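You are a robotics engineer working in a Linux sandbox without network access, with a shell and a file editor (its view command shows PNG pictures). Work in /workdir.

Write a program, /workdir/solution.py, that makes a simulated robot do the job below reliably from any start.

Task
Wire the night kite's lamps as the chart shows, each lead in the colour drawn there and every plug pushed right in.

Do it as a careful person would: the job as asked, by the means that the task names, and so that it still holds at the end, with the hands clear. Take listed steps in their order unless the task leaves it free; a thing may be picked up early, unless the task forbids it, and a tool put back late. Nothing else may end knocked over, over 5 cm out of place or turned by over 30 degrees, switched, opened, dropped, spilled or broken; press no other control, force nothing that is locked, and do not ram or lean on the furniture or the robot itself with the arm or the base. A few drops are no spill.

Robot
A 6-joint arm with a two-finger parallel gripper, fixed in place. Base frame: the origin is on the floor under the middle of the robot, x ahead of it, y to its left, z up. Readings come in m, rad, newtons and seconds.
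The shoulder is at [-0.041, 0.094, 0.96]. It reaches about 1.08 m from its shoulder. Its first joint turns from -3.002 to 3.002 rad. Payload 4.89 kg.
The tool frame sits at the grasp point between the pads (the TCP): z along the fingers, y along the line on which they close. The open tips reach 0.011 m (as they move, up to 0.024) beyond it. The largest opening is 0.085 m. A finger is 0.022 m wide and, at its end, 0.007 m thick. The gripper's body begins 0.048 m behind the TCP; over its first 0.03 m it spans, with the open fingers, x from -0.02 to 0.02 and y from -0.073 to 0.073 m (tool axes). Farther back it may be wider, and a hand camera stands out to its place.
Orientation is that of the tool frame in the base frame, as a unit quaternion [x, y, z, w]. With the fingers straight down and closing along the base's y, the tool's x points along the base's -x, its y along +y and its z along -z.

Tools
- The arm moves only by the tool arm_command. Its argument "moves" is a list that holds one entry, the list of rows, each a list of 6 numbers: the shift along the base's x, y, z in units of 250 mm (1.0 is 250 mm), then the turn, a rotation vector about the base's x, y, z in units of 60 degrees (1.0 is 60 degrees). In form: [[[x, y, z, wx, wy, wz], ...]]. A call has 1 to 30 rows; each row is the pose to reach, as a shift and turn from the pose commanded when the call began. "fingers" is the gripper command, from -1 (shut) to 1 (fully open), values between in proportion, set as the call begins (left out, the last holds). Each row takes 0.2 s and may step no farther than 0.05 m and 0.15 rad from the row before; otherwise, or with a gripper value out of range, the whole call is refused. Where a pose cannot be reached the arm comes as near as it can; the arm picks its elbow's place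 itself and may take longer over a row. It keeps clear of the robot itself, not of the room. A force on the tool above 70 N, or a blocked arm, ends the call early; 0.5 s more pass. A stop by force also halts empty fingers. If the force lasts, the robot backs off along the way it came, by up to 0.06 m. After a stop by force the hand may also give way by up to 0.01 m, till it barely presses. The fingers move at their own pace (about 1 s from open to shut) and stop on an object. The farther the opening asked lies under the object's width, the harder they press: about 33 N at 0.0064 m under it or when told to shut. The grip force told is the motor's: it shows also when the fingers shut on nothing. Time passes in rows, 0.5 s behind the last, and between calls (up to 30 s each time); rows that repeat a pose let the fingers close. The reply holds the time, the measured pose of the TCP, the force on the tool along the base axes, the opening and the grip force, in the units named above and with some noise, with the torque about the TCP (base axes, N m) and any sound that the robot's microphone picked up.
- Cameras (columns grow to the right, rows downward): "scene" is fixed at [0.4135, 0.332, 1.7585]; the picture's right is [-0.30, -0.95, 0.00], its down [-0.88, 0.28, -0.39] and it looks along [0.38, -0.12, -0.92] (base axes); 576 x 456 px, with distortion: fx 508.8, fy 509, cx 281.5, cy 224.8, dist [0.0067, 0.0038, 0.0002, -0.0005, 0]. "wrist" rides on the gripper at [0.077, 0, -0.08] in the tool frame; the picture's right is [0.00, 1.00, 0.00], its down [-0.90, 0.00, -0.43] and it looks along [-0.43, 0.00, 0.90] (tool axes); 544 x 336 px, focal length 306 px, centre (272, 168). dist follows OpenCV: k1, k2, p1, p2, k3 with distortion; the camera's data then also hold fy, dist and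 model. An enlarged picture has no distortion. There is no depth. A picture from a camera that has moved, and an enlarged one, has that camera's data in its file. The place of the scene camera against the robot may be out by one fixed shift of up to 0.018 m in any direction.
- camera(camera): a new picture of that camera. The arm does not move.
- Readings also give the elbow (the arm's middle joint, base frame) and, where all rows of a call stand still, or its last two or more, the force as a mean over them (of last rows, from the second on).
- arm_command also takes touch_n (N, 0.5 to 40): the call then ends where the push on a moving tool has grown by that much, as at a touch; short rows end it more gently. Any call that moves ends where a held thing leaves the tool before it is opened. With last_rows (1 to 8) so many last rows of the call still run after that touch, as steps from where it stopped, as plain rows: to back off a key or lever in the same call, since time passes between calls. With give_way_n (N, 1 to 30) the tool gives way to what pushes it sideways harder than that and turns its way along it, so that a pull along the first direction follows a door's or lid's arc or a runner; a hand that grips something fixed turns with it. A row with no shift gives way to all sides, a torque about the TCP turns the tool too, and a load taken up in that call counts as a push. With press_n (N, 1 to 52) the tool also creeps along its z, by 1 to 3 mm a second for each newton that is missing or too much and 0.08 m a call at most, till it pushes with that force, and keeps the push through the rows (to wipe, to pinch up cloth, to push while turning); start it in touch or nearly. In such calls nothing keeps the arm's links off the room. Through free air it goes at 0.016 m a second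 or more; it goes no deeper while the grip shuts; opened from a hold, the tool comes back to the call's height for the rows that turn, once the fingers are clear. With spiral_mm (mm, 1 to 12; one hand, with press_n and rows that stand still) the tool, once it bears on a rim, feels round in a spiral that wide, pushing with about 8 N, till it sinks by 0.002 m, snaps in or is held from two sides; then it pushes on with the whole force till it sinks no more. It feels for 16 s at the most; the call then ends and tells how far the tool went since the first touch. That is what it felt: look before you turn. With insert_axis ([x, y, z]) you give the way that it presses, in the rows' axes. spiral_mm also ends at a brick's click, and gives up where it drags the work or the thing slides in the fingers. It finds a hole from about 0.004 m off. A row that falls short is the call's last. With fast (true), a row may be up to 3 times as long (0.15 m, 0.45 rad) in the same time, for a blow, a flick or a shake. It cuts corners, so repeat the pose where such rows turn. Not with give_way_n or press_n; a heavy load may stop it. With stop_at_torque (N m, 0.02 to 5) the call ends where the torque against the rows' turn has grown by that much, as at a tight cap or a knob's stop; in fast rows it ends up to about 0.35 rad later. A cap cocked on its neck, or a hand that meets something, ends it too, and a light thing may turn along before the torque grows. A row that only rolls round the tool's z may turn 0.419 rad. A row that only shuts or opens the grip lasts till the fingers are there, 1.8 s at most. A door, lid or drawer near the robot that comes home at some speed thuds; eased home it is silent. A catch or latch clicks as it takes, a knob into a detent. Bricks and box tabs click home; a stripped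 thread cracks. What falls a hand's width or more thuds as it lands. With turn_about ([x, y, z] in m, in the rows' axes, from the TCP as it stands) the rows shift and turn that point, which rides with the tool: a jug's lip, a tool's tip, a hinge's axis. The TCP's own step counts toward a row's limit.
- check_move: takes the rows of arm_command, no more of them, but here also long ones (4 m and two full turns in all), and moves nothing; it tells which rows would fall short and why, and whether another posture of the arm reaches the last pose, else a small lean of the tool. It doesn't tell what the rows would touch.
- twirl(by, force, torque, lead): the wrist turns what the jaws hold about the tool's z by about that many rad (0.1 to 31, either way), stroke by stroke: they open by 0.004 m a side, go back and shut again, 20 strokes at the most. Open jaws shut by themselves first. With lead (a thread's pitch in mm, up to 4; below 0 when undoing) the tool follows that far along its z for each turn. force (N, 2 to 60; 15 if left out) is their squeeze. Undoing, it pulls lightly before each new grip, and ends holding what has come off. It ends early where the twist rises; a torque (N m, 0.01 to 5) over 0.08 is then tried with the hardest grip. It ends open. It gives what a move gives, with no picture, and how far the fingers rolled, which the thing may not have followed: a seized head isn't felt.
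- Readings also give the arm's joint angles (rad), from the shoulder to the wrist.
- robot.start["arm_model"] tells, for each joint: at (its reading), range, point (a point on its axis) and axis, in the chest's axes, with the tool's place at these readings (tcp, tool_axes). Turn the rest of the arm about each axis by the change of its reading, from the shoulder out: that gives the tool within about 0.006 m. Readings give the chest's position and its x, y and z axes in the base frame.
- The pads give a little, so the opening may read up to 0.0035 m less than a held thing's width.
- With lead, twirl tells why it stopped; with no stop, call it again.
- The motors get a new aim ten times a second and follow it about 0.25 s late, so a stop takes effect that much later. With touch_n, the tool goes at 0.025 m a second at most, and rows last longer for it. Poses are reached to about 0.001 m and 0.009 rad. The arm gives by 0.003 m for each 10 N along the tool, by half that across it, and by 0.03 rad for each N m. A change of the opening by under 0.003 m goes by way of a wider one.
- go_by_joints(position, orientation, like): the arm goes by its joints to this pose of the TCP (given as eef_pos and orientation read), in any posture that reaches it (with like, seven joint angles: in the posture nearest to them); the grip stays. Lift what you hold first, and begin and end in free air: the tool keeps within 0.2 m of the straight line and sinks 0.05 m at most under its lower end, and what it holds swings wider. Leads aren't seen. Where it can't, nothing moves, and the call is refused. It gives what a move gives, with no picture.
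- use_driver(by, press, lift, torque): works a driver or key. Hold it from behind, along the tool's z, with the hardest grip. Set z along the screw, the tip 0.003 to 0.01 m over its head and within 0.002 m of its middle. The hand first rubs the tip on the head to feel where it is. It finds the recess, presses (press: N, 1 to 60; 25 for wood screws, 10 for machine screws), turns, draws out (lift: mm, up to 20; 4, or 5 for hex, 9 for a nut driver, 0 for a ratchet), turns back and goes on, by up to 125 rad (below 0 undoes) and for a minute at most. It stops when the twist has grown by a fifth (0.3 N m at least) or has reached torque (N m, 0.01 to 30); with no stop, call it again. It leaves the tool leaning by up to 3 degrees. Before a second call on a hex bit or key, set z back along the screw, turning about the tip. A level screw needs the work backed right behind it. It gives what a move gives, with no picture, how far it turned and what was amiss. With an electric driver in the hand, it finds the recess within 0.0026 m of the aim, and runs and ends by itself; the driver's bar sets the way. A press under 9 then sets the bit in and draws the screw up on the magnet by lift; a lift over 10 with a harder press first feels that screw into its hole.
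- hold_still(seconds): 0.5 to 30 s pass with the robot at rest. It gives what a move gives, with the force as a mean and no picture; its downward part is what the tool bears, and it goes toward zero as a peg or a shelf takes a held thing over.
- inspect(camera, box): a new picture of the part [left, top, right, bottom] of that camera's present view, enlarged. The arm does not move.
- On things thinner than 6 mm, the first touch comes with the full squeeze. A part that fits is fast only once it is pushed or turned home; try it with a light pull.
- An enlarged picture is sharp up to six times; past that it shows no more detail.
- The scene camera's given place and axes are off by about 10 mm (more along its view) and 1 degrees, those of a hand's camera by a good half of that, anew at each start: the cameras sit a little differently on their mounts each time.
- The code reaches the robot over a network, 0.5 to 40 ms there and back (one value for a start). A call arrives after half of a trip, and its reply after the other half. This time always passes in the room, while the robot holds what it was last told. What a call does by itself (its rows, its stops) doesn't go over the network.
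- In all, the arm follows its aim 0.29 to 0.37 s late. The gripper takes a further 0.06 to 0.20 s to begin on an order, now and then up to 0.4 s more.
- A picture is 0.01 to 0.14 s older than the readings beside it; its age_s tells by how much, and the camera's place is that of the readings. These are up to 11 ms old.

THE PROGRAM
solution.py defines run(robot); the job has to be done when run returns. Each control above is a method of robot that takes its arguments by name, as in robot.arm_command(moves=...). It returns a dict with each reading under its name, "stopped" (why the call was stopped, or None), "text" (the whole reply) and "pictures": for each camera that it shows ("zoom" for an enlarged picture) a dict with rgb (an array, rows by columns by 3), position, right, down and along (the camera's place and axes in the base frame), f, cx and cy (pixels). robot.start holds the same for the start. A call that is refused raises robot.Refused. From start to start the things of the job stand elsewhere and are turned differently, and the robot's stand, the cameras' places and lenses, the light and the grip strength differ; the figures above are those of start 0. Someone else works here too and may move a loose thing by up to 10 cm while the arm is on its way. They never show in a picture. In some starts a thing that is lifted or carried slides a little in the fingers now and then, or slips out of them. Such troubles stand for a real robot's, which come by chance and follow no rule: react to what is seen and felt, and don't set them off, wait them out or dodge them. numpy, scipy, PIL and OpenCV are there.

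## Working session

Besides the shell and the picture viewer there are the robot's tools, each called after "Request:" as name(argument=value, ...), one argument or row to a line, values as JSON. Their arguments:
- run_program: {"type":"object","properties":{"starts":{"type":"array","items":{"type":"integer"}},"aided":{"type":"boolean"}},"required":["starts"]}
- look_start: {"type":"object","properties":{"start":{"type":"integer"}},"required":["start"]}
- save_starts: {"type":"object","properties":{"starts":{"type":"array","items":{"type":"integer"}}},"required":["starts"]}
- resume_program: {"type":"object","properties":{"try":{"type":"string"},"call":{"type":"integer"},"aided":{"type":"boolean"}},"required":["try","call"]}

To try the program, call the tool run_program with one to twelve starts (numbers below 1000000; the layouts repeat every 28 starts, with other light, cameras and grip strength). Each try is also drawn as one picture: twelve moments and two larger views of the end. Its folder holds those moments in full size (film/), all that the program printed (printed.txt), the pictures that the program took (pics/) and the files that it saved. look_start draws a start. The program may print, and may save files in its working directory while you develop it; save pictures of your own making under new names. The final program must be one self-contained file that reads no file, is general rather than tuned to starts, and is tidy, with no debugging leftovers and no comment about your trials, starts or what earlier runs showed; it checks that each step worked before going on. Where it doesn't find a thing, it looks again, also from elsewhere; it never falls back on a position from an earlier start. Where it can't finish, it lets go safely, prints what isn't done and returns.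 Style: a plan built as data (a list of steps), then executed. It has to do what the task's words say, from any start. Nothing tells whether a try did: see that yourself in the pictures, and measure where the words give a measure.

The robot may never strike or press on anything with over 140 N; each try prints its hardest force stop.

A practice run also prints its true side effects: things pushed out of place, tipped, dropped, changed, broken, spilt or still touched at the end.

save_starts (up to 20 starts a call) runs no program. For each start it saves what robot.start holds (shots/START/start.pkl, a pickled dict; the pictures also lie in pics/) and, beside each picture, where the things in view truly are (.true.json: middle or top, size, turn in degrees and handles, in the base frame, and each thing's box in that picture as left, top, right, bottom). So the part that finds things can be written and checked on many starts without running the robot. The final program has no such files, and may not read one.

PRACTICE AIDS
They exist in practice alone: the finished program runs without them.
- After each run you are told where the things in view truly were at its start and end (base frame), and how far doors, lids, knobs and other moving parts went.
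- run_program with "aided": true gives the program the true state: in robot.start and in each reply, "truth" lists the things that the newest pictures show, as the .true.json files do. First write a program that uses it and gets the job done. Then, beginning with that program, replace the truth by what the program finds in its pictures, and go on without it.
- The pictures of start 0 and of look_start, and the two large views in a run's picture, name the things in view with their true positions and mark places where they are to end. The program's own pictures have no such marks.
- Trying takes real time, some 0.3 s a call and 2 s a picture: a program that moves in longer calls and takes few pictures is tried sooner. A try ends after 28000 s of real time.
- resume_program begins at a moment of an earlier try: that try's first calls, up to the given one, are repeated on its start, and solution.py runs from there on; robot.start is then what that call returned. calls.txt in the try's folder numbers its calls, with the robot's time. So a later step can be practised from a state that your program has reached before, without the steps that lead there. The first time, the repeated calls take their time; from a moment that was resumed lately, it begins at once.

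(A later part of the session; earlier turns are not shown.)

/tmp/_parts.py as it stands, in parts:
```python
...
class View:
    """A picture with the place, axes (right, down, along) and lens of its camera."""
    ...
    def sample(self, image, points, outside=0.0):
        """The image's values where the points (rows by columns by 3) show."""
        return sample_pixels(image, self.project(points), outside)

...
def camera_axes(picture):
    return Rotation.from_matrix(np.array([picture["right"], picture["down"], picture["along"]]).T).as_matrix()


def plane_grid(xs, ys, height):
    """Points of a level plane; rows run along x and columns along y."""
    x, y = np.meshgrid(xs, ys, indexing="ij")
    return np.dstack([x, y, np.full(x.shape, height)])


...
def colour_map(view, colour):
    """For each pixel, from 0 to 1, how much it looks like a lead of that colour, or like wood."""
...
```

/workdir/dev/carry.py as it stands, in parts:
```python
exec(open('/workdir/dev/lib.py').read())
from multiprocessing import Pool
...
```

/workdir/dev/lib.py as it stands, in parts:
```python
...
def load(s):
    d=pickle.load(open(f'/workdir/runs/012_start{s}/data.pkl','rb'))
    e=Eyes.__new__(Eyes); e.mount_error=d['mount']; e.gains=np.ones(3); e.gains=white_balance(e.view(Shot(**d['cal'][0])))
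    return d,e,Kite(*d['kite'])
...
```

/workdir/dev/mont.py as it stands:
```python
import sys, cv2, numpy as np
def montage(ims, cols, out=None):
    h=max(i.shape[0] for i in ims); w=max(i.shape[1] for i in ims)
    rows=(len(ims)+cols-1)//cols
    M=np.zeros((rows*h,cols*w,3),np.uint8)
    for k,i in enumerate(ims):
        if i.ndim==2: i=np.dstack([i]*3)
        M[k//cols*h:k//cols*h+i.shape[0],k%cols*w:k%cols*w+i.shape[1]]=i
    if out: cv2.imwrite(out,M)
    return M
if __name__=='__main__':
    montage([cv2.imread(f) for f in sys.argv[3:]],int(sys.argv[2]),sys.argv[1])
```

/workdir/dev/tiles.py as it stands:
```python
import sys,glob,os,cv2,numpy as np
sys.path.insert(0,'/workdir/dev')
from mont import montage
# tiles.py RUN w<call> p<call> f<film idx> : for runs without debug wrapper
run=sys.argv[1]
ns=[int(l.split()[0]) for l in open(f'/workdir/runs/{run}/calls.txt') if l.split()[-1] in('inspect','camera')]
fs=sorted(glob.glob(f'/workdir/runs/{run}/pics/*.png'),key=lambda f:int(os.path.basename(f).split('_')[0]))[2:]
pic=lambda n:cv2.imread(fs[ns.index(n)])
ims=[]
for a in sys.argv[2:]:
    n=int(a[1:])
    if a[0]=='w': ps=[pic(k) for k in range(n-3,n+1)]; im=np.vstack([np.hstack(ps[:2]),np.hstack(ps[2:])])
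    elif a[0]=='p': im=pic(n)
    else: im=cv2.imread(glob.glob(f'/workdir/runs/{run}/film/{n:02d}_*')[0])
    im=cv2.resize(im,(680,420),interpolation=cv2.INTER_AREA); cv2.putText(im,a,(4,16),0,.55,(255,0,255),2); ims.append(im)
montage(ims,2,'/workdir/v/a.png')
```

View /workdir/v/a.png

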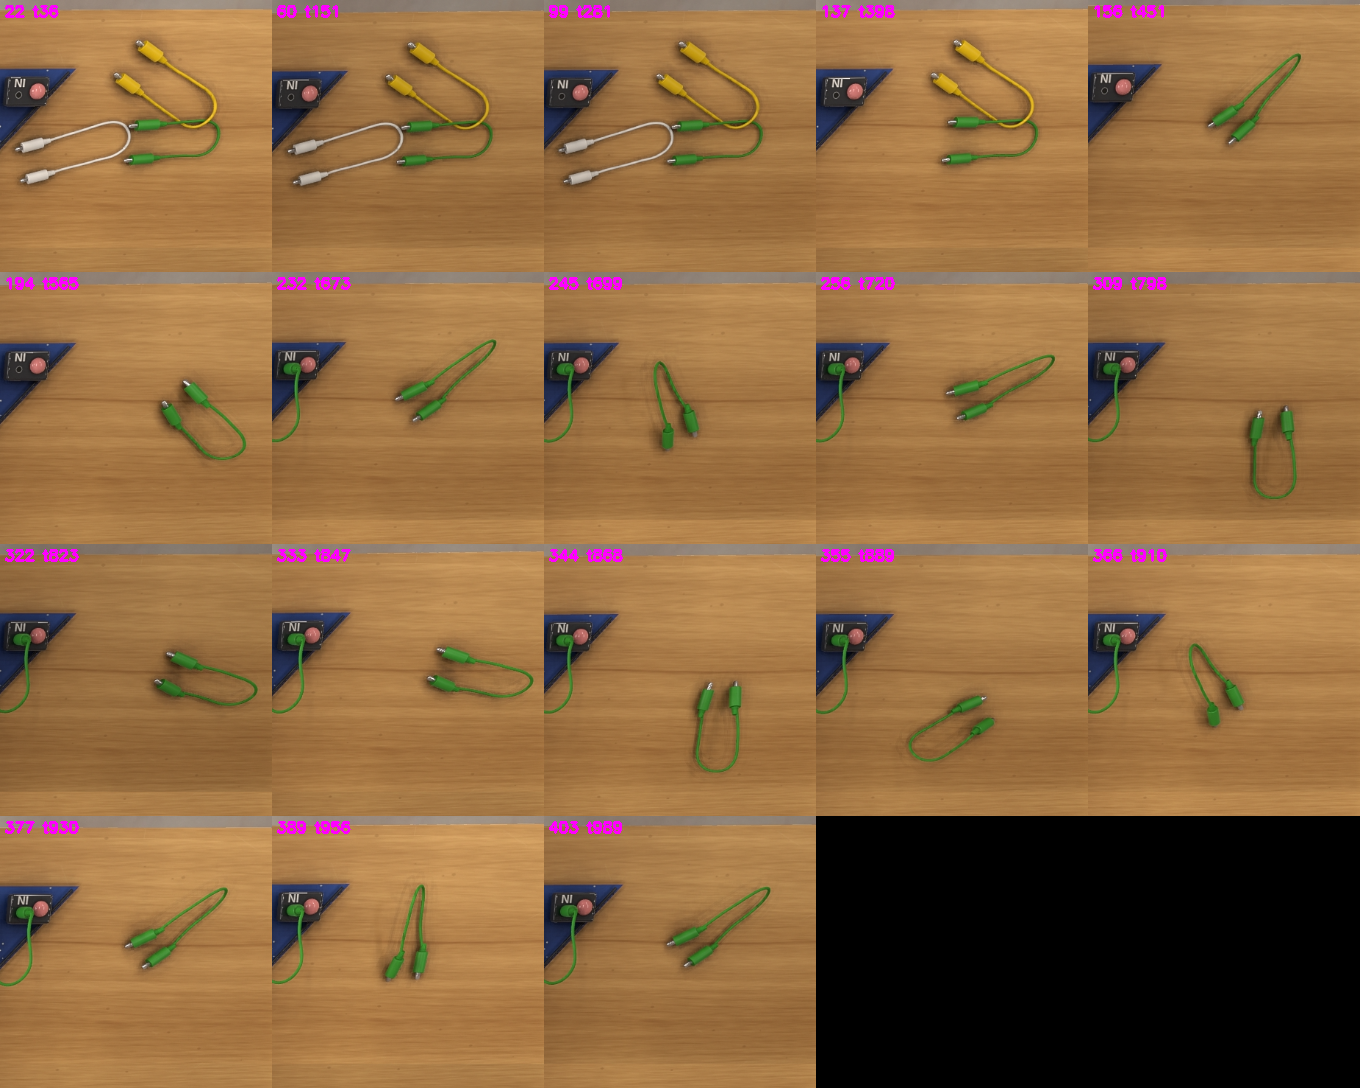

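```bash
cd /workdir && cat parts/55_eyes.py parts/50_arm.py parts/15_hand.py
```

```text
# ---------------------------------------------------------------- the hand's camera

def looking_at(target, distance, yaw, slant, over_fingers=0.0):
    """The tool pose whose camera sees the target from that far, slanting from straight down.

    The target shows at an angle over the picture's middle, away from the fingers.
    """
    axes = hand(yaw, np.arcsin(0.43) - slant - over_fingers)
    sight = CAMERA_AXES @ [0, -np.sin(over_fingers), np.cos(over_fingers)]
    return target - axes @ (CAMERA_AT + distance * sight), axes


def viewpoints(obstacles, target, distance, opening, yaws=range(-150, 181, 30), slants=(5, 20, 35, 50)):
    """Free poses from which the camera sees the target, each with its cost."""
    poses = [looking_at(target, distance, *np.radians(angles), 0.15) for angles in product(yaws, slants)]
    return [(cost, pose) for pose in poses if (cost := obstacles.cost(pose, opening)) < 4]


def effort(start, end):
    return np.abs(joints_for(*end, strict=False) - joints_for(*start, strict=False)).max()


def sight_on(plug, camera):
    """From which side of its length a camera sees the plug, and how nearly end on."""
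    back, normal = unit(camera - plug.centre), plug.normal()
    return np.arctan2(back @ np.cross(plug.axis, normal), back @ normal), abs(back @ plug.axis)


def camera_place(pose):
    return pose[0] + pose[1] @ CAMERA_AT


def stereo_pair(obstacles, plug, start, opening):
    """Two poses that see a plug from either side of its length."""
    options = []
    for cost, pose in viewpoints(obstacles, plug.centre, 0.25, opening):
        side, end_on = sight_on(plug, camera_place(pose))
        steep = unit(camera_place(pose) - plug.centre)[2]
        options.append((cost + 4 * ramp(end_on, 0.4, 0.9) + 2 * ramp(steep, 0.8, 0.5), side, joints_for(*pose), pose))
    if not options:
        raise Trouble("the camera can't be brought to a plug")
    pair = min(product(options, repeat=2), key=lambda two: (
        two[0][0] + two[1][0] + 10 * ramp(abs(wrap(two[0][1] - two[1][1])), 0.9, 0)
        + np.abs(two[0][2] - two[1][2]).max() / 3))
    return sorted((option[3] for option in pair), key=lambda pose: effort(start, pose))


def well_seen(plug, views):
    """Whether two views pin the plug down."""
    (first, first_end_on), (second, second_end_on) = (sight_on(plug, view.position) for view in views)
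    whole = all(view.sees(np.array([[plug.at(-0.03), plug.at(0.025)]])).all() for view in views)
    return whole and abs(wrap(first - second)) > 0.5 and max(first_end_on, second_end_on) < 0.8


@dataclass
class Shot:
    picture: dict
    tcp: np.ndarray
    opening: float


class Eyes:
    """Takes pictures with the hand's camera and learns how that camera sits on its mount."""

    def __init__(self, robot, arm):
        self.robot, self.arm = robot, arm
        self.mount_error, self.gains = np.zeros(6), np.ones(3)
        self.lens = self.view(self.shoot())

    def shoot(self, box=None):
        if box is None:
            picture = self.robot.camera(camera="wrist")["pictures"]["wrist"]
        else:
            picture = self.robot.inspect(camera="wrist", box=[int(edge) for edge in box])["pictures"]["zoom"]
        return Shot(picture, self.arm.pose[0], self.arm.opening)

    def placed(self, shot, mount_error):
        """Place and axes of the camera, and axes of the tool, when the shot was taken."""
        given = camera_axes(shot.picture)
        tool = given @ CAMERA_AXES.T
        return shot.tcp + tool @ (CAMERA_AT + mount_error[:3]), given @ rotation(mount_error[3:]), tool

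    def view(self, shot):
        position, axes, tool = self.placed(shot, self.mount_error)
        view = View(shot.picture, position, axes)
        view.gains = self.gains
        for corners in finger_blocks(shot.opening):
            outline = view.project(shot.tcp + corners.reshape(-1, 3) @ tool.T)
            cv2.fillConvexPoly(view.hidden, cv2.convexHull(np.int32(np.clip(outline, -9999, 9999))), 1)
        view.hidden = cv2.dilate(view.hidden, np.ones((int(view.focal[0] / 120) * 2 + 1,) * 2))
        return view

    def before_lens(self, point):
        position, axes = self.arm.pose
        return ((point - position) @ axes - CAMERA_AT - self.mount_error[:3]) @ CAMERA_AXES

    def has_in_view(self, point):
        local = self.before_lens(point)
        return (np.abs(local[:2]) + 0.025 < local[2] * self.lens.size / 2 / self.lens.focal).all()

    def look(self, at, span):
        """An enlarged view that shows span metres of the picture's height round a point."""
        local = self.before_lens(at)
        half = self.lens.size / 2 * np.clip(self.lens.focal[0] * span / local[2] / self.lens.size[1], 1 / 6, 1)
        middle = np.clip(local[:2] / local[2] * self.lens.focal + self.lens.centre, half, self.lens.size - half)
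        return self.view(self.shoot([*(middle - half), *(middle + half)]))

    def look_wide(self):
        """The whole view at twice the size, put together from four enlarged ones."""
        width, height = self.lens.size // 2
        shots = [[self.shoot([x, y, x + width, y + height]) for x in (0, width)] for y in (0, height)]
        rgb = np.vstack([np.hstack([shot.picture["rgb"] for shot in row]) for row in shots])
        return self.view(Shot({**shots[0][0].picture, "rgb": rgb}, shots[0][0].tcp, shots[0][0].opening))

    def calibrate(self, shots, kite):
        """Fits the camera's mount and the kite's pose to the sockets' rings; returns the kite, or None."""
        for slack in (0.012, 0.004, 0.002):
            views = [self.view(shot) for shot in shots]
            seen = [(view, name, pixel) for view, name in product(views, SOCKETS)
                    if (pixel := find_ring(view, kite.socket(name), slack)) is not None]
            if len(seen) < 5 * len(shots):
                return None

            def misfit(values):
                trial = Kite(values[6:9], values[9])
                for view, shot in zip(views, shots):
                    view.position, view.axes, _ = self.placed(shot, values[:6])
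                errors = [view.project(trial.socket(name)) - pixel for view, name, pixel in seen]
                return np.r_[np.concatenate(errors), values[:6] * 20]

            guess = np.r_[self.mount_error, kite.origin, kite.yaw]
            fit = least_squares(misfit, guess, loss="cauchy", f_scale=0.5, x_scale=0.001)
            self.mount_error, kite = fit.x[:6], Kite(fit.x[6:9], fit.x[9])
        return kite if np.median(np.abs(fit.fun)) < 0.4 else None


# ---------------------------------------------------------------- moving the arm

def rows_for_one_call(poses):
    """How many of the rows to send, so that the arm pauses where it is slow anyway."""
    if len(poses) <= ROWS_PER_CALL:
        return len(poses)
    return min(range(ROWS_PER_CALL, 2, -1), key=lambda count: np.linalg.norm(poses[count][0] - poses[count - 1][0])
               + 0.0001 * (ROWS_PER_CALL - count))


class Arm:
    """Sends rows, and keeps track of the commanded pose and of what was heard."""

    def __init__(self, robot):
        self.robot, self.reading = robot, robot.start
        self.aim = self.pose
        self.heard, self.heard_pop = "", False

    @property
    def pose(self):
        return np.array(self.reading["eef_pos"]), Rotation.from_quat(self.reading["orientation"]).as_matrix()

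    @property
    def opening(self):
        return self.reading["gripper_width"]

    def follow(self, poses, opening=None, **options):
        """Runs through the poses; returns why the arm stopped early, or None."""
        self.heard = ""
        if opening is not None:
            options["fingers"] = float(np.clip(2 * opening / FULL_OPENING - 1, -1, 1))
        while poses:
            count = rows_for_one_call(poses)
            part, poses = poses[:count], poses[count:]
            rows = [np.r_[(position - self.aim[0]) / 0.25, turn_between(self.aim[1], axes) / np.radians(60)].tolist()
                    for position, axes in part]
            try:
                self.reading = self.robot.arm_command(moves=[rows], **options)
            except self.robot.Refused as refusal:
                raise Trouble(f"a move was refused: {refusal}") from refusal
            self.heard += str(self.reading.get("heard", ""))
            self.heard_pop |= "pop" in self.heard
            self.update_aim(part[-1], bool(self.reading["stopped"]) or "press_n" in options)
            if self.reading["stopped"]:
                return self.reading["stopped"]
        return None

    def update_aim(self, wanted, lost_track):
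        """Blends in the measured pose, so that a lasting offset is made up for by the next move."""
        position, axes = self.pose
        share = 1.0 if lost_track or np.linalg.norm(position - wanted[0]) > 0.006 else 0.6
        self.aim = straight(wanted, (position, axes))(share)

    def line_to(self, pose, pace, rest=0, **options):
        return self.follow(rows_along(straight(self.aim, pose), pace) + [pose] * rest, **options)

    def set_opening(self, opening):
        return self.follow([self.aim] * 2, opening)


# ---------------------------------------------------------------- the hand's shape (tool frame)

FINGER_TIP, FINGER_HALF_WIDTH, FULL_OPENING = 0.0244, 0.011, 0.085


def finger_tip(opening):
    """How far the fingers reach beyond the TCP; they swing on links."""
    return FINGER_TIP - 0.0571 + np.sqrt(0.0571 ** 2 - (opening / 2 - 0.0053) ** 2)


def block(front, back):
    """Corners of a block between two rectangles, each (x from, x to, y from, y to, z), in mm."""
    return np.array([[[[r[i], r[2 + j], r[4]] for j in (0, 1)] for i in (0, 1)] for r in (front, back)]) / 1000


def finger_blocks(opening):
    y, z = opening * 500, finger_tip(opening) * 1000
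    left = [block((-11, 11, y, y + 7.5, z), (-11, 11, y, y + 7.5, z - 38)),
            block((-8, 8, y + 7, y + 12, z - 6), (-8, 8, y + 7, y + 15, z - 34)),
            block((-14, 14, y + 1, y + 16, z - 35), (-14, 14, y + 1, y + 33, z - 47)),
            block((-14, 14, y + 1, y + 34, z - 47), (-20, 20, 0, 69, -72))]
    return left + [corners * [1, -1, 1] for corners in left]


BODY_BLOCKS = [block((-20, 20, -69, 69, -72), (-20, 20, -62, 62, -95)),
               block((-20, 20, -30, 30, -68), (-39, 39, -25, 25, -106)),
               block((-39, 39, -20, 20, -106), (-40, 40, -20, 20, -200)),
               block((-30, 30, -32, 32, -106), (-30, 30, -32, 32, -200)),
               block((-56, -32, -20, 20, -86), (-56, -32, -20, 20, -129)),
               block((72, 91, -17, 17, -86), (63, 100, -17, 17, -108)),
               block((63, 100, -17, 17, -108), (30, 80, -8, 8, -130))]
WRIST_BLOCK = block((-50, 50, -50, 50, -200), (-50, 50, -50, 50, -300))
JOINT_SHELL = 0.065 * np.vstack([np.eye(3), -np.eye(3)])


def skin(corners, spacing):
    """Points all over the faces of a block."""
    counts = [int(np.linalg.norm(np.diff(corners, axis=k), axis=-1).max() / spacing) + 2 for k in range(3)]
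    shares = np.stack(np.meshgrid(*[np.linspace(0, 1, n) for n in counts], indexing="ij"), -1).reshape(-1, 3)
    shares = shares[((shares == 0) | (shares == 1)).any(1)]
    weights = [np.stack([1 - shares[:, k], shares[:, k]], 1) for k in range(3)]
    return np.einsum("ni,nj,nk,ijkd->nd", *weights, corners)


@lru_cache(maxsize=None)
def hand_points(opening):
    fingers = map(skin, finger_blocks(opening), [0.003, 0.004, 0.006, 0.009] * 2)
    return np.vstack([*fingers, *(skin(corners, 0.01) for corners in BODY_BLOCKS), skin(WRIST_BLOCK, 0.03)])
```

```bash
cd /workdir
cat > /tmp/t.py <<'E'
exec(open('/workdir/dev/lib.py').read())
run='031_start147'
L=[l.split() for l in open(f'/workdir/runs/{run}/calls.txt')]
ns=[int(l[0]) for l in L if l[-1] in('inspect','camera')]
T={int(l[0]):float(l[1]) for l in L if l[0].isdigit()}
fs=sorted(glob.glob(f'/workdir/runs/{run}/pics/*.png'),key=lambda f:int(os.path.basename(f).split('_')[0]))[2:]
def view(n):
    f=fs[ns.index(n)]; p=json.load(open(f[:-3]+'json')); p['rgb']=cv2.imread(f)[...,::-1]
    return View(p,np.array(p['position']),camera_axes(p))
grid=np.array([.73,.58,.745])+plane_grid(np.arange(-.14,.14,.001),np.arange(-.14,.14,.001),0)
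ims=[]
for n in [n for n in ns if 230<=n<=316]:
    v=view(n)
    im=v.sample(v.rgb.astype(np.float32),grid)
    if colour_map(v,'green').max()<.5 or v.sample(colour_map(v,'green'),grid).sum()<100: continue
    im=np.ascontiguousarray(np.uint8(im)[::-1,::-1,::-1]); im=cv2.resize(im,(224,224)); cv2.putText(im,f'{n} t{T[n]:.1f}',(4,16),0,.5,(255,0,255),2); ims.append(im)
montage(ims,6,'/workdir/v/a.png')
E
python /tmp/t.py
```

```text
(no output)
```

View /workdir/v/a.png

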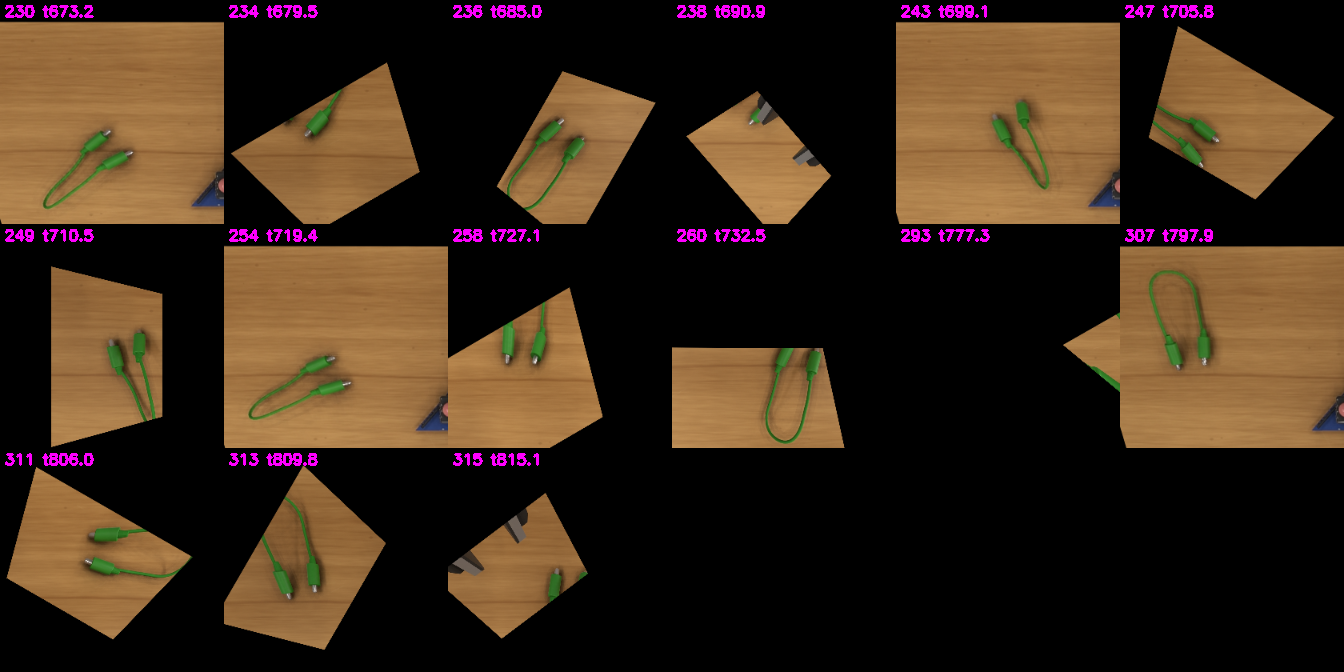

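```bash
cd /workdir && ls runs/031_start146 runs/031_start146/film; awk '{printf "%s:%s:%s ", $1,$2,substr($NF,1,3)} NR%12==0{print ""}' runs/031_start146/calls.txt | sed -n 9,40p
```

```text
runs/031_start146:
calls.txt
film
film.png
pics
printed.txt
solution.py

runs/031_start146/film:
00_0s.png
01_41s.png
02_76s.png
03_136s.png
04_211s.png
05_280s.png
06_396s.png
07_501s.png
08_711s.png
09_995s.png
10_1104s.png
11_1241s.png
97:270.8:ins 98:270.9:ins 99:279.5:arm 100:279.5:ins 101:284.6:arm 102:284.7:ins 103:290.2:arm 104:290.2:ins 105:291.4:arm 106:293.0:arm 107:294.5:arm 108:310.2:arm 
109:316.3:arm 110:322.1:arm 111:323.6:arm 112:326.2:arm 113:330.6:arm 114:330.6:ins 115:330.6:ins 116:330.6:ins 117:330.7:ins 118:337.5:arm 119:337.5:ins 120:340.5:arm 
121:340.5:ins 122:345.9:arm 123:345.9:ins 124:347.1:arm 125:348.8:arm 126:350.2:arm 127:366.4:arm 128:373.4:arm 129:379.0:arm 130:385.5:arm 131:388.6:arm 132:390.1:arm 
133:392.8:arm 134:395.5:arm 135:395.5:ins 136:399.2:arm 137:399.2:ins 138:410.8:arm 139:410.8:ins 140:412.0:arm 141:413.7:arm 142:415.1:arm 143:427.8:arm 144:434.0:arm 
145:443.8:arm 146:447.0:arm 147:448.4:arm 148:451.1:arm 149:451.5:ins 150:454.2:arm 151:454.2:ins 152:458.9:arm 153:458.9:ins 154:459.0:ins 155:459.0:ins 156:459.0:ins 
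157:464.5:arm 158:464.6:ins 159:469.9:arm 160:469.9:ins 161:476.0:arm 162:476.0:ins 163:477.3:arm 164:478.9:arm 165:480.4:arm 166:493.6:arm 167:501.4:arm 168:505.1:arm 
169:509.1:arm 170:514.8:arm 171:521.3:arm 172:524.5:arm 173:526.2:arm 174:528.9:arm 175:532.1:arm 176:532.1:ins 177:537.5:arm 178:537.5:ins 179:546.1:arm 180:546.1:ins 
181:547.3:arm 182:549.0:arm 183:550.4:arm 184:562.1:arm 185:570.9:arm 186:573.7:arm 187:591.0:arm 188:596.7:arm 189:601.7:arm 190:603.2:arm 191:605.9:arm 192:610.6:arm 
193:610.6:ins 194:610.6:ins 195:610.7:ins 196:610.7:ins 197:615.1:arm 198:615.1:ins 199:620.5:arm 200:620.6:ins 201:630.7:arm 202:633.0:arm 203:633.0:ins 204:634.2:arm 
205:635.9:arm 206:637.6:arm 207:648.7:arm 208:657.9:arm 209:661.1:arm 210:670.4:arm 211:676.8:arm 212:682.9:arm 213:684.2:arm 214:686.9:arm 215:691.6:arm 216:691.6:ins 
217:691.6:ins 218:691.6:ins 219:691.6:ins 220:696.1:arm 221:696.2:ins 222:701.5:arm 223:701.5:ins 224:711.1:arm 225:713.0:arm 226:713.0:ins 227:714.2:arm 228:715.9:arm 
229:717.3:arm 230:727.0:arm 231:735.4:arm 232:738.5:arm 233:739.7:arm 234:742.5:arm 235:742.8:ins 236:745.6:arm 237:745.6:ins 238:749.4:arm 239:749.4:ins 240:751.6:arm 
241:751.6:ins 242:754.8:arm 243:754.8:ins 244:757.8:arm 245:757.8:ins 246:760.0:arm 247:760.0:ins 248:762.2:arm 249:762.2:ins 250:769.6:arm 251:772.0:arm 252:773.7:arm 
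253:775.4:arm 254:776.8:arm 255:778.2:arm 256:779.7:arm 257:782.5:arm 258:782.7:ins 259:784.9:arm 260:784.9:ins 261:787.1:arm 262:787.1:ins 263:790.9:arm 264:791.0:ins 
265:793.1:arm 266:793.1:ins 267:796.2:arm 268:796.2:ins 269:799.2:arm 270:799.2:ins 271:801.4:arm 272:801.4:ins 273:803.5:arm 274:803.5:ins 275:811.0:arm 276:813.6:arm 
277:815.1:arm 278:816.8:arm 279:818.2:arm 280:820.5:arm 281:832.1:arm 282:835.1:arm 283:836.4:arm 284:839.2:arm 285:839.5:ins 286:841.7:arm 287:841.7:ins 288:843.9:arm 
289:844.0:ins 290:847.7:arm 291:847.7:ins 292:849.9:arm 293:849.9:ins 294:853.0:arm 295:853.0:ins 296:856.0:arm 297:856.0:ins 298:858.1:arm 299:858.2:ins 300:860.3:arm 
301:860.3:ins 302:867.6:arm 303:870.5:arm 304:872.0:arm 305:873.6:arm 306:875.1:arm 307:877.3:arm 308:889.1:arm 309:892.1:arm 310:908.4:arm 311:909.6:arm 312:912.5:arm 
313:912.8:ins 314:915.0:arm 315:915.0:ins 316:917.2:arm 317:917.2:ins 318:921.0:arm 319:921.1:ins 320:923.3:arm 321:923.3:ins 322:926.5:arm 323:926.5:ins 324:929.5:arm 
325:929.6:ins 326:931.8:arm 327:931.8:ins 328:934.0:arm 329:934.0:ins 330:939.4:arm 331:939.4:ins 332:939.4:ins 333:939.4:ins 334:939.5:ins 335:945.9:arm 336:945.9:ins 
337:950.5:arm 338:950.5:ins 339:960.1:arm 340:961.1:arm 341:961.2:ins 342:962.4:arm 343:964.1:arm 344:965.6:arm 345:977.8:arm 346:984.4:arm 347:988.2:arm 348:994.7:arm 
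349:998.0:arm 350:999.5:arm 351:1002.2:arm 352:1004.8:arm 353:1004.9:ins 354:1009.5:arm 355:1009.5:ins 356:1018.8:arm 357:1018.8:ins 358:1020.0:arm 359:1021.7:arm 360:1023.1:arm 
361:1031.3:arm 362:1037.7:arm 363:1041.0:arm 364:1042.2:arm 365:1045.0:arm 366:1045.3:ins 367:1047.6:arm 368:1047.6:ins 369:1050.7:arm 370:1050.7:ins 371:1054.4:arm 372:1054.4:ins 
373:1054.4:ins 374:1054.4:ins 375:1054.4:ins 376:1060.6:arm 377:1060.6:ins 378:1066.1:arm 379:1066.1:ins 380:1071.0:arm 381:1071.1:ins 382:1072.3:arm 383:1074.0:arm 384:1075.7:arm 
385:1087.4:arm 386:1093.4:arm 387:1097.2:arm 388:1103.7:arm 389:1106.7:arm 390:1107.9:arm 391:1110.8:arm 392:1113.7:arm 393:1113.7:ins 394:1118.3:arm 395:1118.3:ins 396:1127.4:arm 
397:1127.4:ins 398:1128.7:arm 399:1130.3:arm 400:1131.8:arm 401:1140.5:arm 402:1147.3:arm 403:1150.4:arm 404:1151.9:arm 405:1154.7:arm 406:1155.1:ins 407:1157.2:arm 408:1157.2:ins 
409:1160.3:arm 410:1160.3:ins 411:1163.5:arm 412:1163.5:ins 413:1167.4:arm 414:1167.4:ins 415:1167.8:ins 416:1170.1:arm 417:1170.2:ins 418:1173.6:arm 419:1173.7:ins 420:1176.0:arm 
421:1176.0:ins 422:1176.5:ins 423:1179.5:arm 424:1179.5:ins 425:1179.9:ins 426:1182.2:arm 427:1182.2:ins 428:1185.5:arm 429:1185.5:ins 430:1187.9:arm 431:1187.9:ins 432:1190.3:arm 
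433:1190.3:ins 434:1197.6:arm 435:1197.7:ins 436:1200.5:arm 437:1200.5:ins 438:1203.5:arm 439:1203.5:ins 440:1204.0:ins 441:1206.6:arm 442:1206.6:ins 443:1206.9:ins 444:1209.2:arm 
445:1209.2:ins 446:1211.4:arm 447:1211.4:ins 448:1211.8:ins 449:1214.8:arm 450:1214.8:ins 451:1215.1:ins 452:1218.3:arm 453:1218.3:ins 454:1221.9:arm 455:1221.9:ins 456:1226.7:arm 
457:1226.8:ins 458:1227.2:ins 459:1230.3:arm 460:1230.4:ins 461:1232.9:arm 462:1232.9:ins 463:1235.9:arm 464:1235.9:ins 465:1240.8:arm 
```

```bash
cd /workdir && cat dev/rises.py dev/verify.py; python dev/rises.py 031 2>&1 | tail -40
```

```text
import re,glob,sys,numpy as np
rows=[]
for run in sorted(sum([glob.glob(f'/workdir/runs/{b}_start*') for b in sys.argv[1:]],[])):
    L=open(run+'/log.txt').read(); rs=[]
    for m in re.finditer(r'#(\d+) look_at_seat -> (.*?) (rise (\S+) .*?|unseen) \| (.*)',L):
        for c,b,r in re.findall(r'(\d+)@(\S+):(\S+)',m[5]): rs.append((m[2],float(b),np.nan if r=='-' else float(r)))
    a=np.array([r for _,_,r in rs]); ok=a[np.isfinite(a)]
    print(run[-11:],len(a),'unclear',np.isnan(a).sum(),'mean %.2f sd %.2f'%(ok.mean(),ok.std()),[(s,int(b),r) for s,b,r in rs if r>=.7])
import sys,glob,os,cv2,json,numpy as np
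sys.path.insert(0,'/workdir/dev')
from mont import montage
# end picture of each run (from film.png, wrist view) -> v/a.png ; last looks at the four green sockets -> v/b.png
ends=[];close=[]
OFF={'LO':(-.057,.126),'LT':(-.086,.172),'RO':(-.057,-.126),'RT':(-.086,-.172)}
KITE=json.load(open('/workdir/dev/kitexy.json'))
for run in sorted(glob.glob(f'/workdir/runs/{sys.argv[1]}_start*')):
    s=int(run.split('start')[1]); k=np.array(KITE[str(s%28)])
    fs=sorted(glob.glob(run+'/pics/*zoom.json'),key=lambda f:-int(os.path.basename(f).split('_')[0]))
    ps=[(f,json.load(open(f))) for f in fs[:70]]
    for name,o in OFF.items():
        spot=np.r_[k+o,.7675]
        for f,p in ps:
            l=np.array([p['right'],p['down'],p['along']])@(spot-p['position']); px=l[:2]/l[2]*p['f']+[p['cx'],p['cy']]
            if np.abs(px-[272,168]).max()<95 and l[2]<.36:
                im=cv2.imread(f[:-4]+'png'); im=cv2.getRectSubPix(im,(200,220),(float(px[0]),float(px[1])+25)); im=cv2.resize(im[::-1,::-1].copy(),(165,180),interpolation=cv2.INTER_AREA); break
        else: im=np.zeros((180,165,3),np.uint8)
        cv2.putText(im,f'{s} {name}',(2,13),0,.45,(255,0,255),1); close.append(im)
    im=cv2.imread(sorted(glob.glob(run+'/film/*'))[-1]); h,w=im.shape[:2]
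    p=json.load(open(run+'/pics/000_scene.json')); l=np.array([p['right'],p['down'],p['along']])@(np.r_[k+[-.02,0],.77]-p['position']); px=(l[:2]/l[2]*p['f']+[p['cx'],p['cy']])
    H,W=cv2.imread(run+'/pics/000_scene.png').shape[:2]; sc=h/H; px=px*sc+[(w-W*sc)/2,0]; r=int(.26*p['f']/l[2]*sc)
    im=cv2.resize(cv2.getRectSubPix(im,(2*r,2*r),tuple(map(float,px))),(335,335),interpolation=cv2.INTER_CUBIC); cv2.putText(im,str(s),(2,15),0,.55,(255,0,255),2); ends.append(im)
montage(ends,4,'/workdir/v/a.png'); montage(close,8,'/workdir/v/b.png')
Traceback (most recent call last):
  File "/workdir/dev/rises.py", line 4, in <module>
    L=open(run+'/log.txt').read(); rs=[]
      ~~~~^^^^^^^^^^^^^^^^
FileNotFoundError: [Errno 2] No such file or directory: '/workdir/runs/031_start136/log.txt'
```

```bash
cd /workdir && cat > dev/small.py <<'E'
import sys,glob,os,cv2,numpy as np
sys.path.insert(0,'/workdir/dev')
from mont import montage
# small.py RUN n n n ... : small tiles of pictures by call number (turned upright), for runs without debug wrapper
run=sys.argv[1]
ns=[int(l.split()[0]) for l in open(f'/workdir/runs/{run}/calls.txt') if l.split()[-1] in('inspect','camera')]
fs=sorted(glob.glob(f'/workdir/runs/{run}/pics/*.png'),key=lambda f:int(os.path.basename(f).split('_')[0]))[2:]
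ims=[]
for a in sys.argv[2:]:
    im=cv2.imread(fs[ns.index(int(a))])[::-1,::-1]; im=np.ascontiguousarray(im[:,104:440]); im=cv2.resize(im,(270,270),interpolation=cv2.INTER_AREA)
    cv2.putText(im,a,(4,16),0,.55,(255,0,255),2); ims.append(im)
montage(ims,5,'/workdir/v/a.png')
E
python dev/small.py 031_start146 235 237 239 241 243 245 247 249 258 260 285 287 289 291 293 313 315 317 319 321 323 325 327 329 426 2>&1 | tail -1; python dev/small.py 031_start146 235 237 239 241 243 245 247 249 258 260 285 287 289 291 293 313 315 317 319 321 323 325 327 329 427
```

```text
ValueError: 426 is not in list
```

View /workdir/v/a.png

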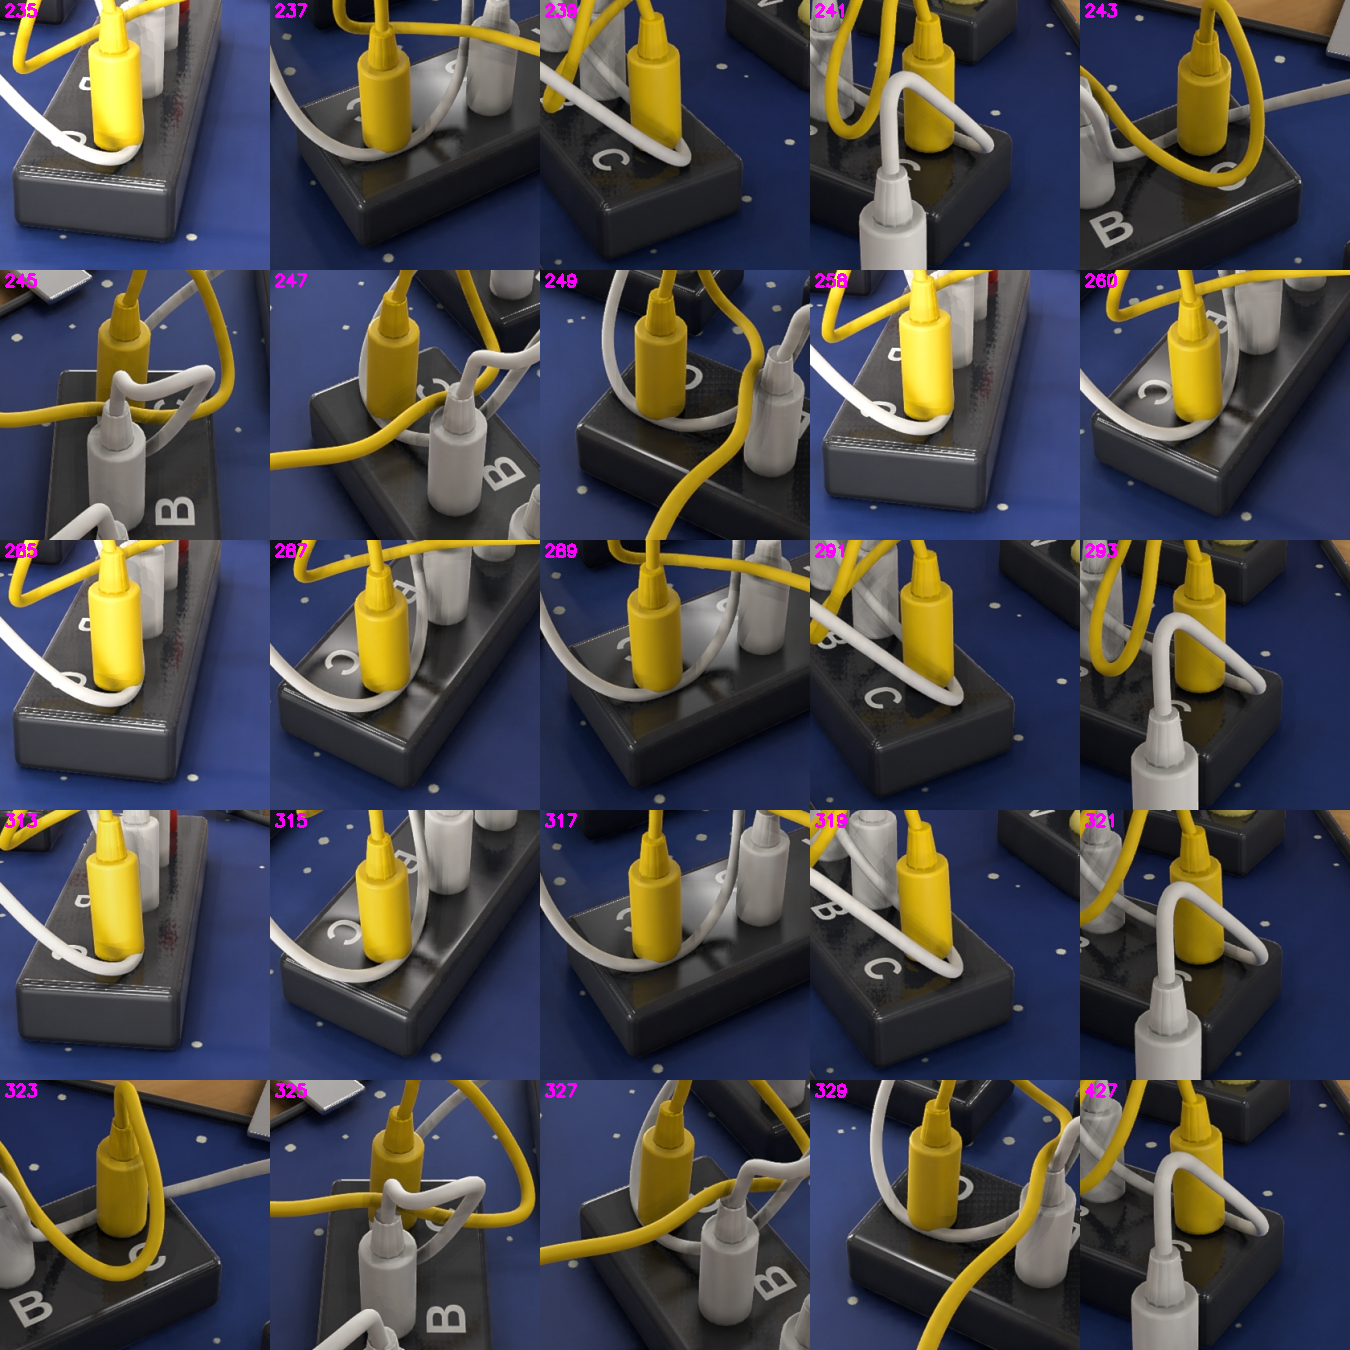

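```bash
cd /workdir
cat > dev/hubs.py <<'E'
import sys,glob,os,cv2,json,numpy as np
sys.path.insert(0,'/workdir/dev')
from mont import montage
# hub as seen in the last survey before C is filled
KITE=json.load(open('/workdir/dev/kitexy.json')); ims=[]
for run in sorted(sum([glob.glob(f'/workdir/runs/{b}_start*') for b in sys.argv[1:]],[])):
    s=int(run.split('start')[1]); k=np.array(KITE[str(s%28)])
    ns=[int(l.split()[0]) for l in open(run+'/calls.txt') if l.split()[-1] in('inspect','camera')]
    fs=sorted(glob.glob(run+'/pics/*.png'),key=lambda f:int(os.path.basename(f).split('_')[0]))[2:]
    ends=[n for n in ns if all(j in ns for j in range(n-3,n+1)) and n+1 not in ns]
    best=None
    for n in ends:
        F=[fs[ns.index(j)] for j in range(n-3,n+1)]; p=json.load(open(F[0][:-3]+'json')); ps=[cv2.imread(f) for f in F]
        if len({q.shape for q in ps})>1: continue
        im=np.vstack([np.hstack(ps[:2]),np.hstack(ps[2:])])
        def px(o,z):
            l=np.array([p['right'],p['down'],p['along']])@(np.r_[k+o,z]-p['position']); return l[:2]/l[2]*p['f']+[p['cx'],p['cy']]
        def count(o,test):
            c=cv2.getRectSubPix(im,(22,22),tuple(map(float,px(o,.78)))).astype(int); return test(c[...,2],c[...,1],c[...,0]).sum()
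        yel=lambda r,g,b:(np.minimum(r,g)-b>70); wh=lambda r,g,b:(np.minimum(np.minimum(r,g),b)>130)
        if count((0,-.048),yel)>40: break
        if count((-.057,-.074),wh)>60 and count((0,-.016),wh)>60 and best is None: best=(n,cv2.getRectSubPix(im,(170,170),tuple(map(float,px((-.025,-.035),.77)))))
    if best:
        t=cv2.resize(best[1][::-1,::-1].copy(),(168,168)); cv2.putText(t,f'{s} #{best[0]}',(2,13),0,.45,(255,0,255),1); ims.append(t)
montage(ims,8,'/workdir/v/a.png')
E
python dev/hubs.py 026 028 029 030 031
```

```text
(no output)
```

View /workdir/v/a.png

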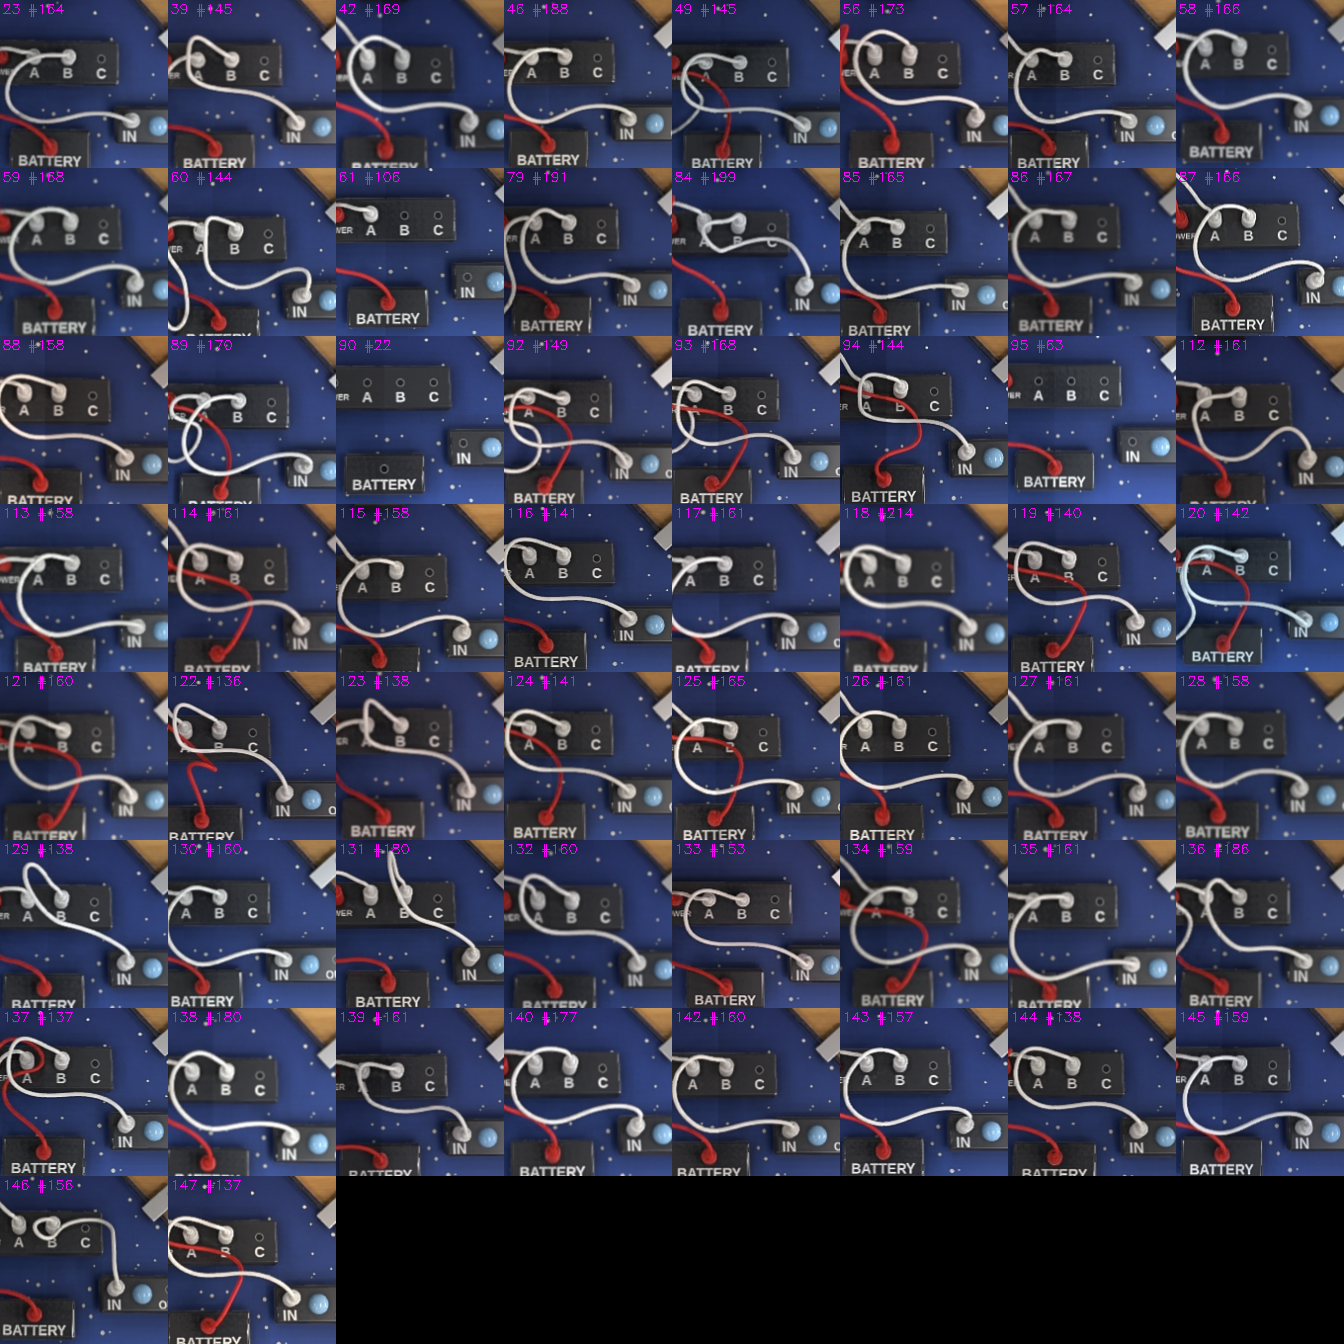

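```bash
cd /workdir && python dev/tiles.py 031_start146 w98 w117 p135 p137 p139 w156 f6 f7; python - <<'E'
import glob,os,json,numpy as np
run='/workdir/runs/031_start146'
ns=[int(l.split()[0]) for l in open(run+'/calls.txt') if l.split()[-1] in('inspect','camera')]
fs=sorted(glob.glob(run+'/pics/*.png'),key=lambda f:int(os.path.basename(f).split('_')[0]))[2:]
k=np.array(json.load(open('/workdir/dev/kitexy.json'))['6']);print(k)
for n in (123,135,137,139,149,151):
    p=json.load(open(fs[ns.index(n)][:-3]+'json')); d=np.array(p['along'])+np.array(p['right'])*(272-p['cx'])/p['f']+np.array(p['down'])*(168-p['cy'])/p['f']
    P=np.array(p['position']); q=P+d*(.7465-P[2])/d[2]; print(n,'target',(q[:2]-k).round(3),'cam',(P-np.r_[k,.74]).round(3),'right az',np.degrees(np.arctan2(p['right'][1],p['right'][0])).round())
E
```

```text
[0.681 0.28 ]
123 target [0.14  0.373] cam [0.138 0.307 0.168] right az -1.0
135 target [0.138 0.127] cam [ 0.14  -0.019  0.211] right az 180.0
137 target [0.143 0.127] cam [-0.002  0.125  0.21 ] right az 90.0
139 target [0.142 0.119] cam [0.15  0.128 0.186] right az -50.0
149 target [-0.046 -0.035] cam [-0.123 -0.255  0.141] right az 160.0
151 target [-0.07  -0.054] cam [ 0.027 -0.218  0.208] right az -150.0
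```

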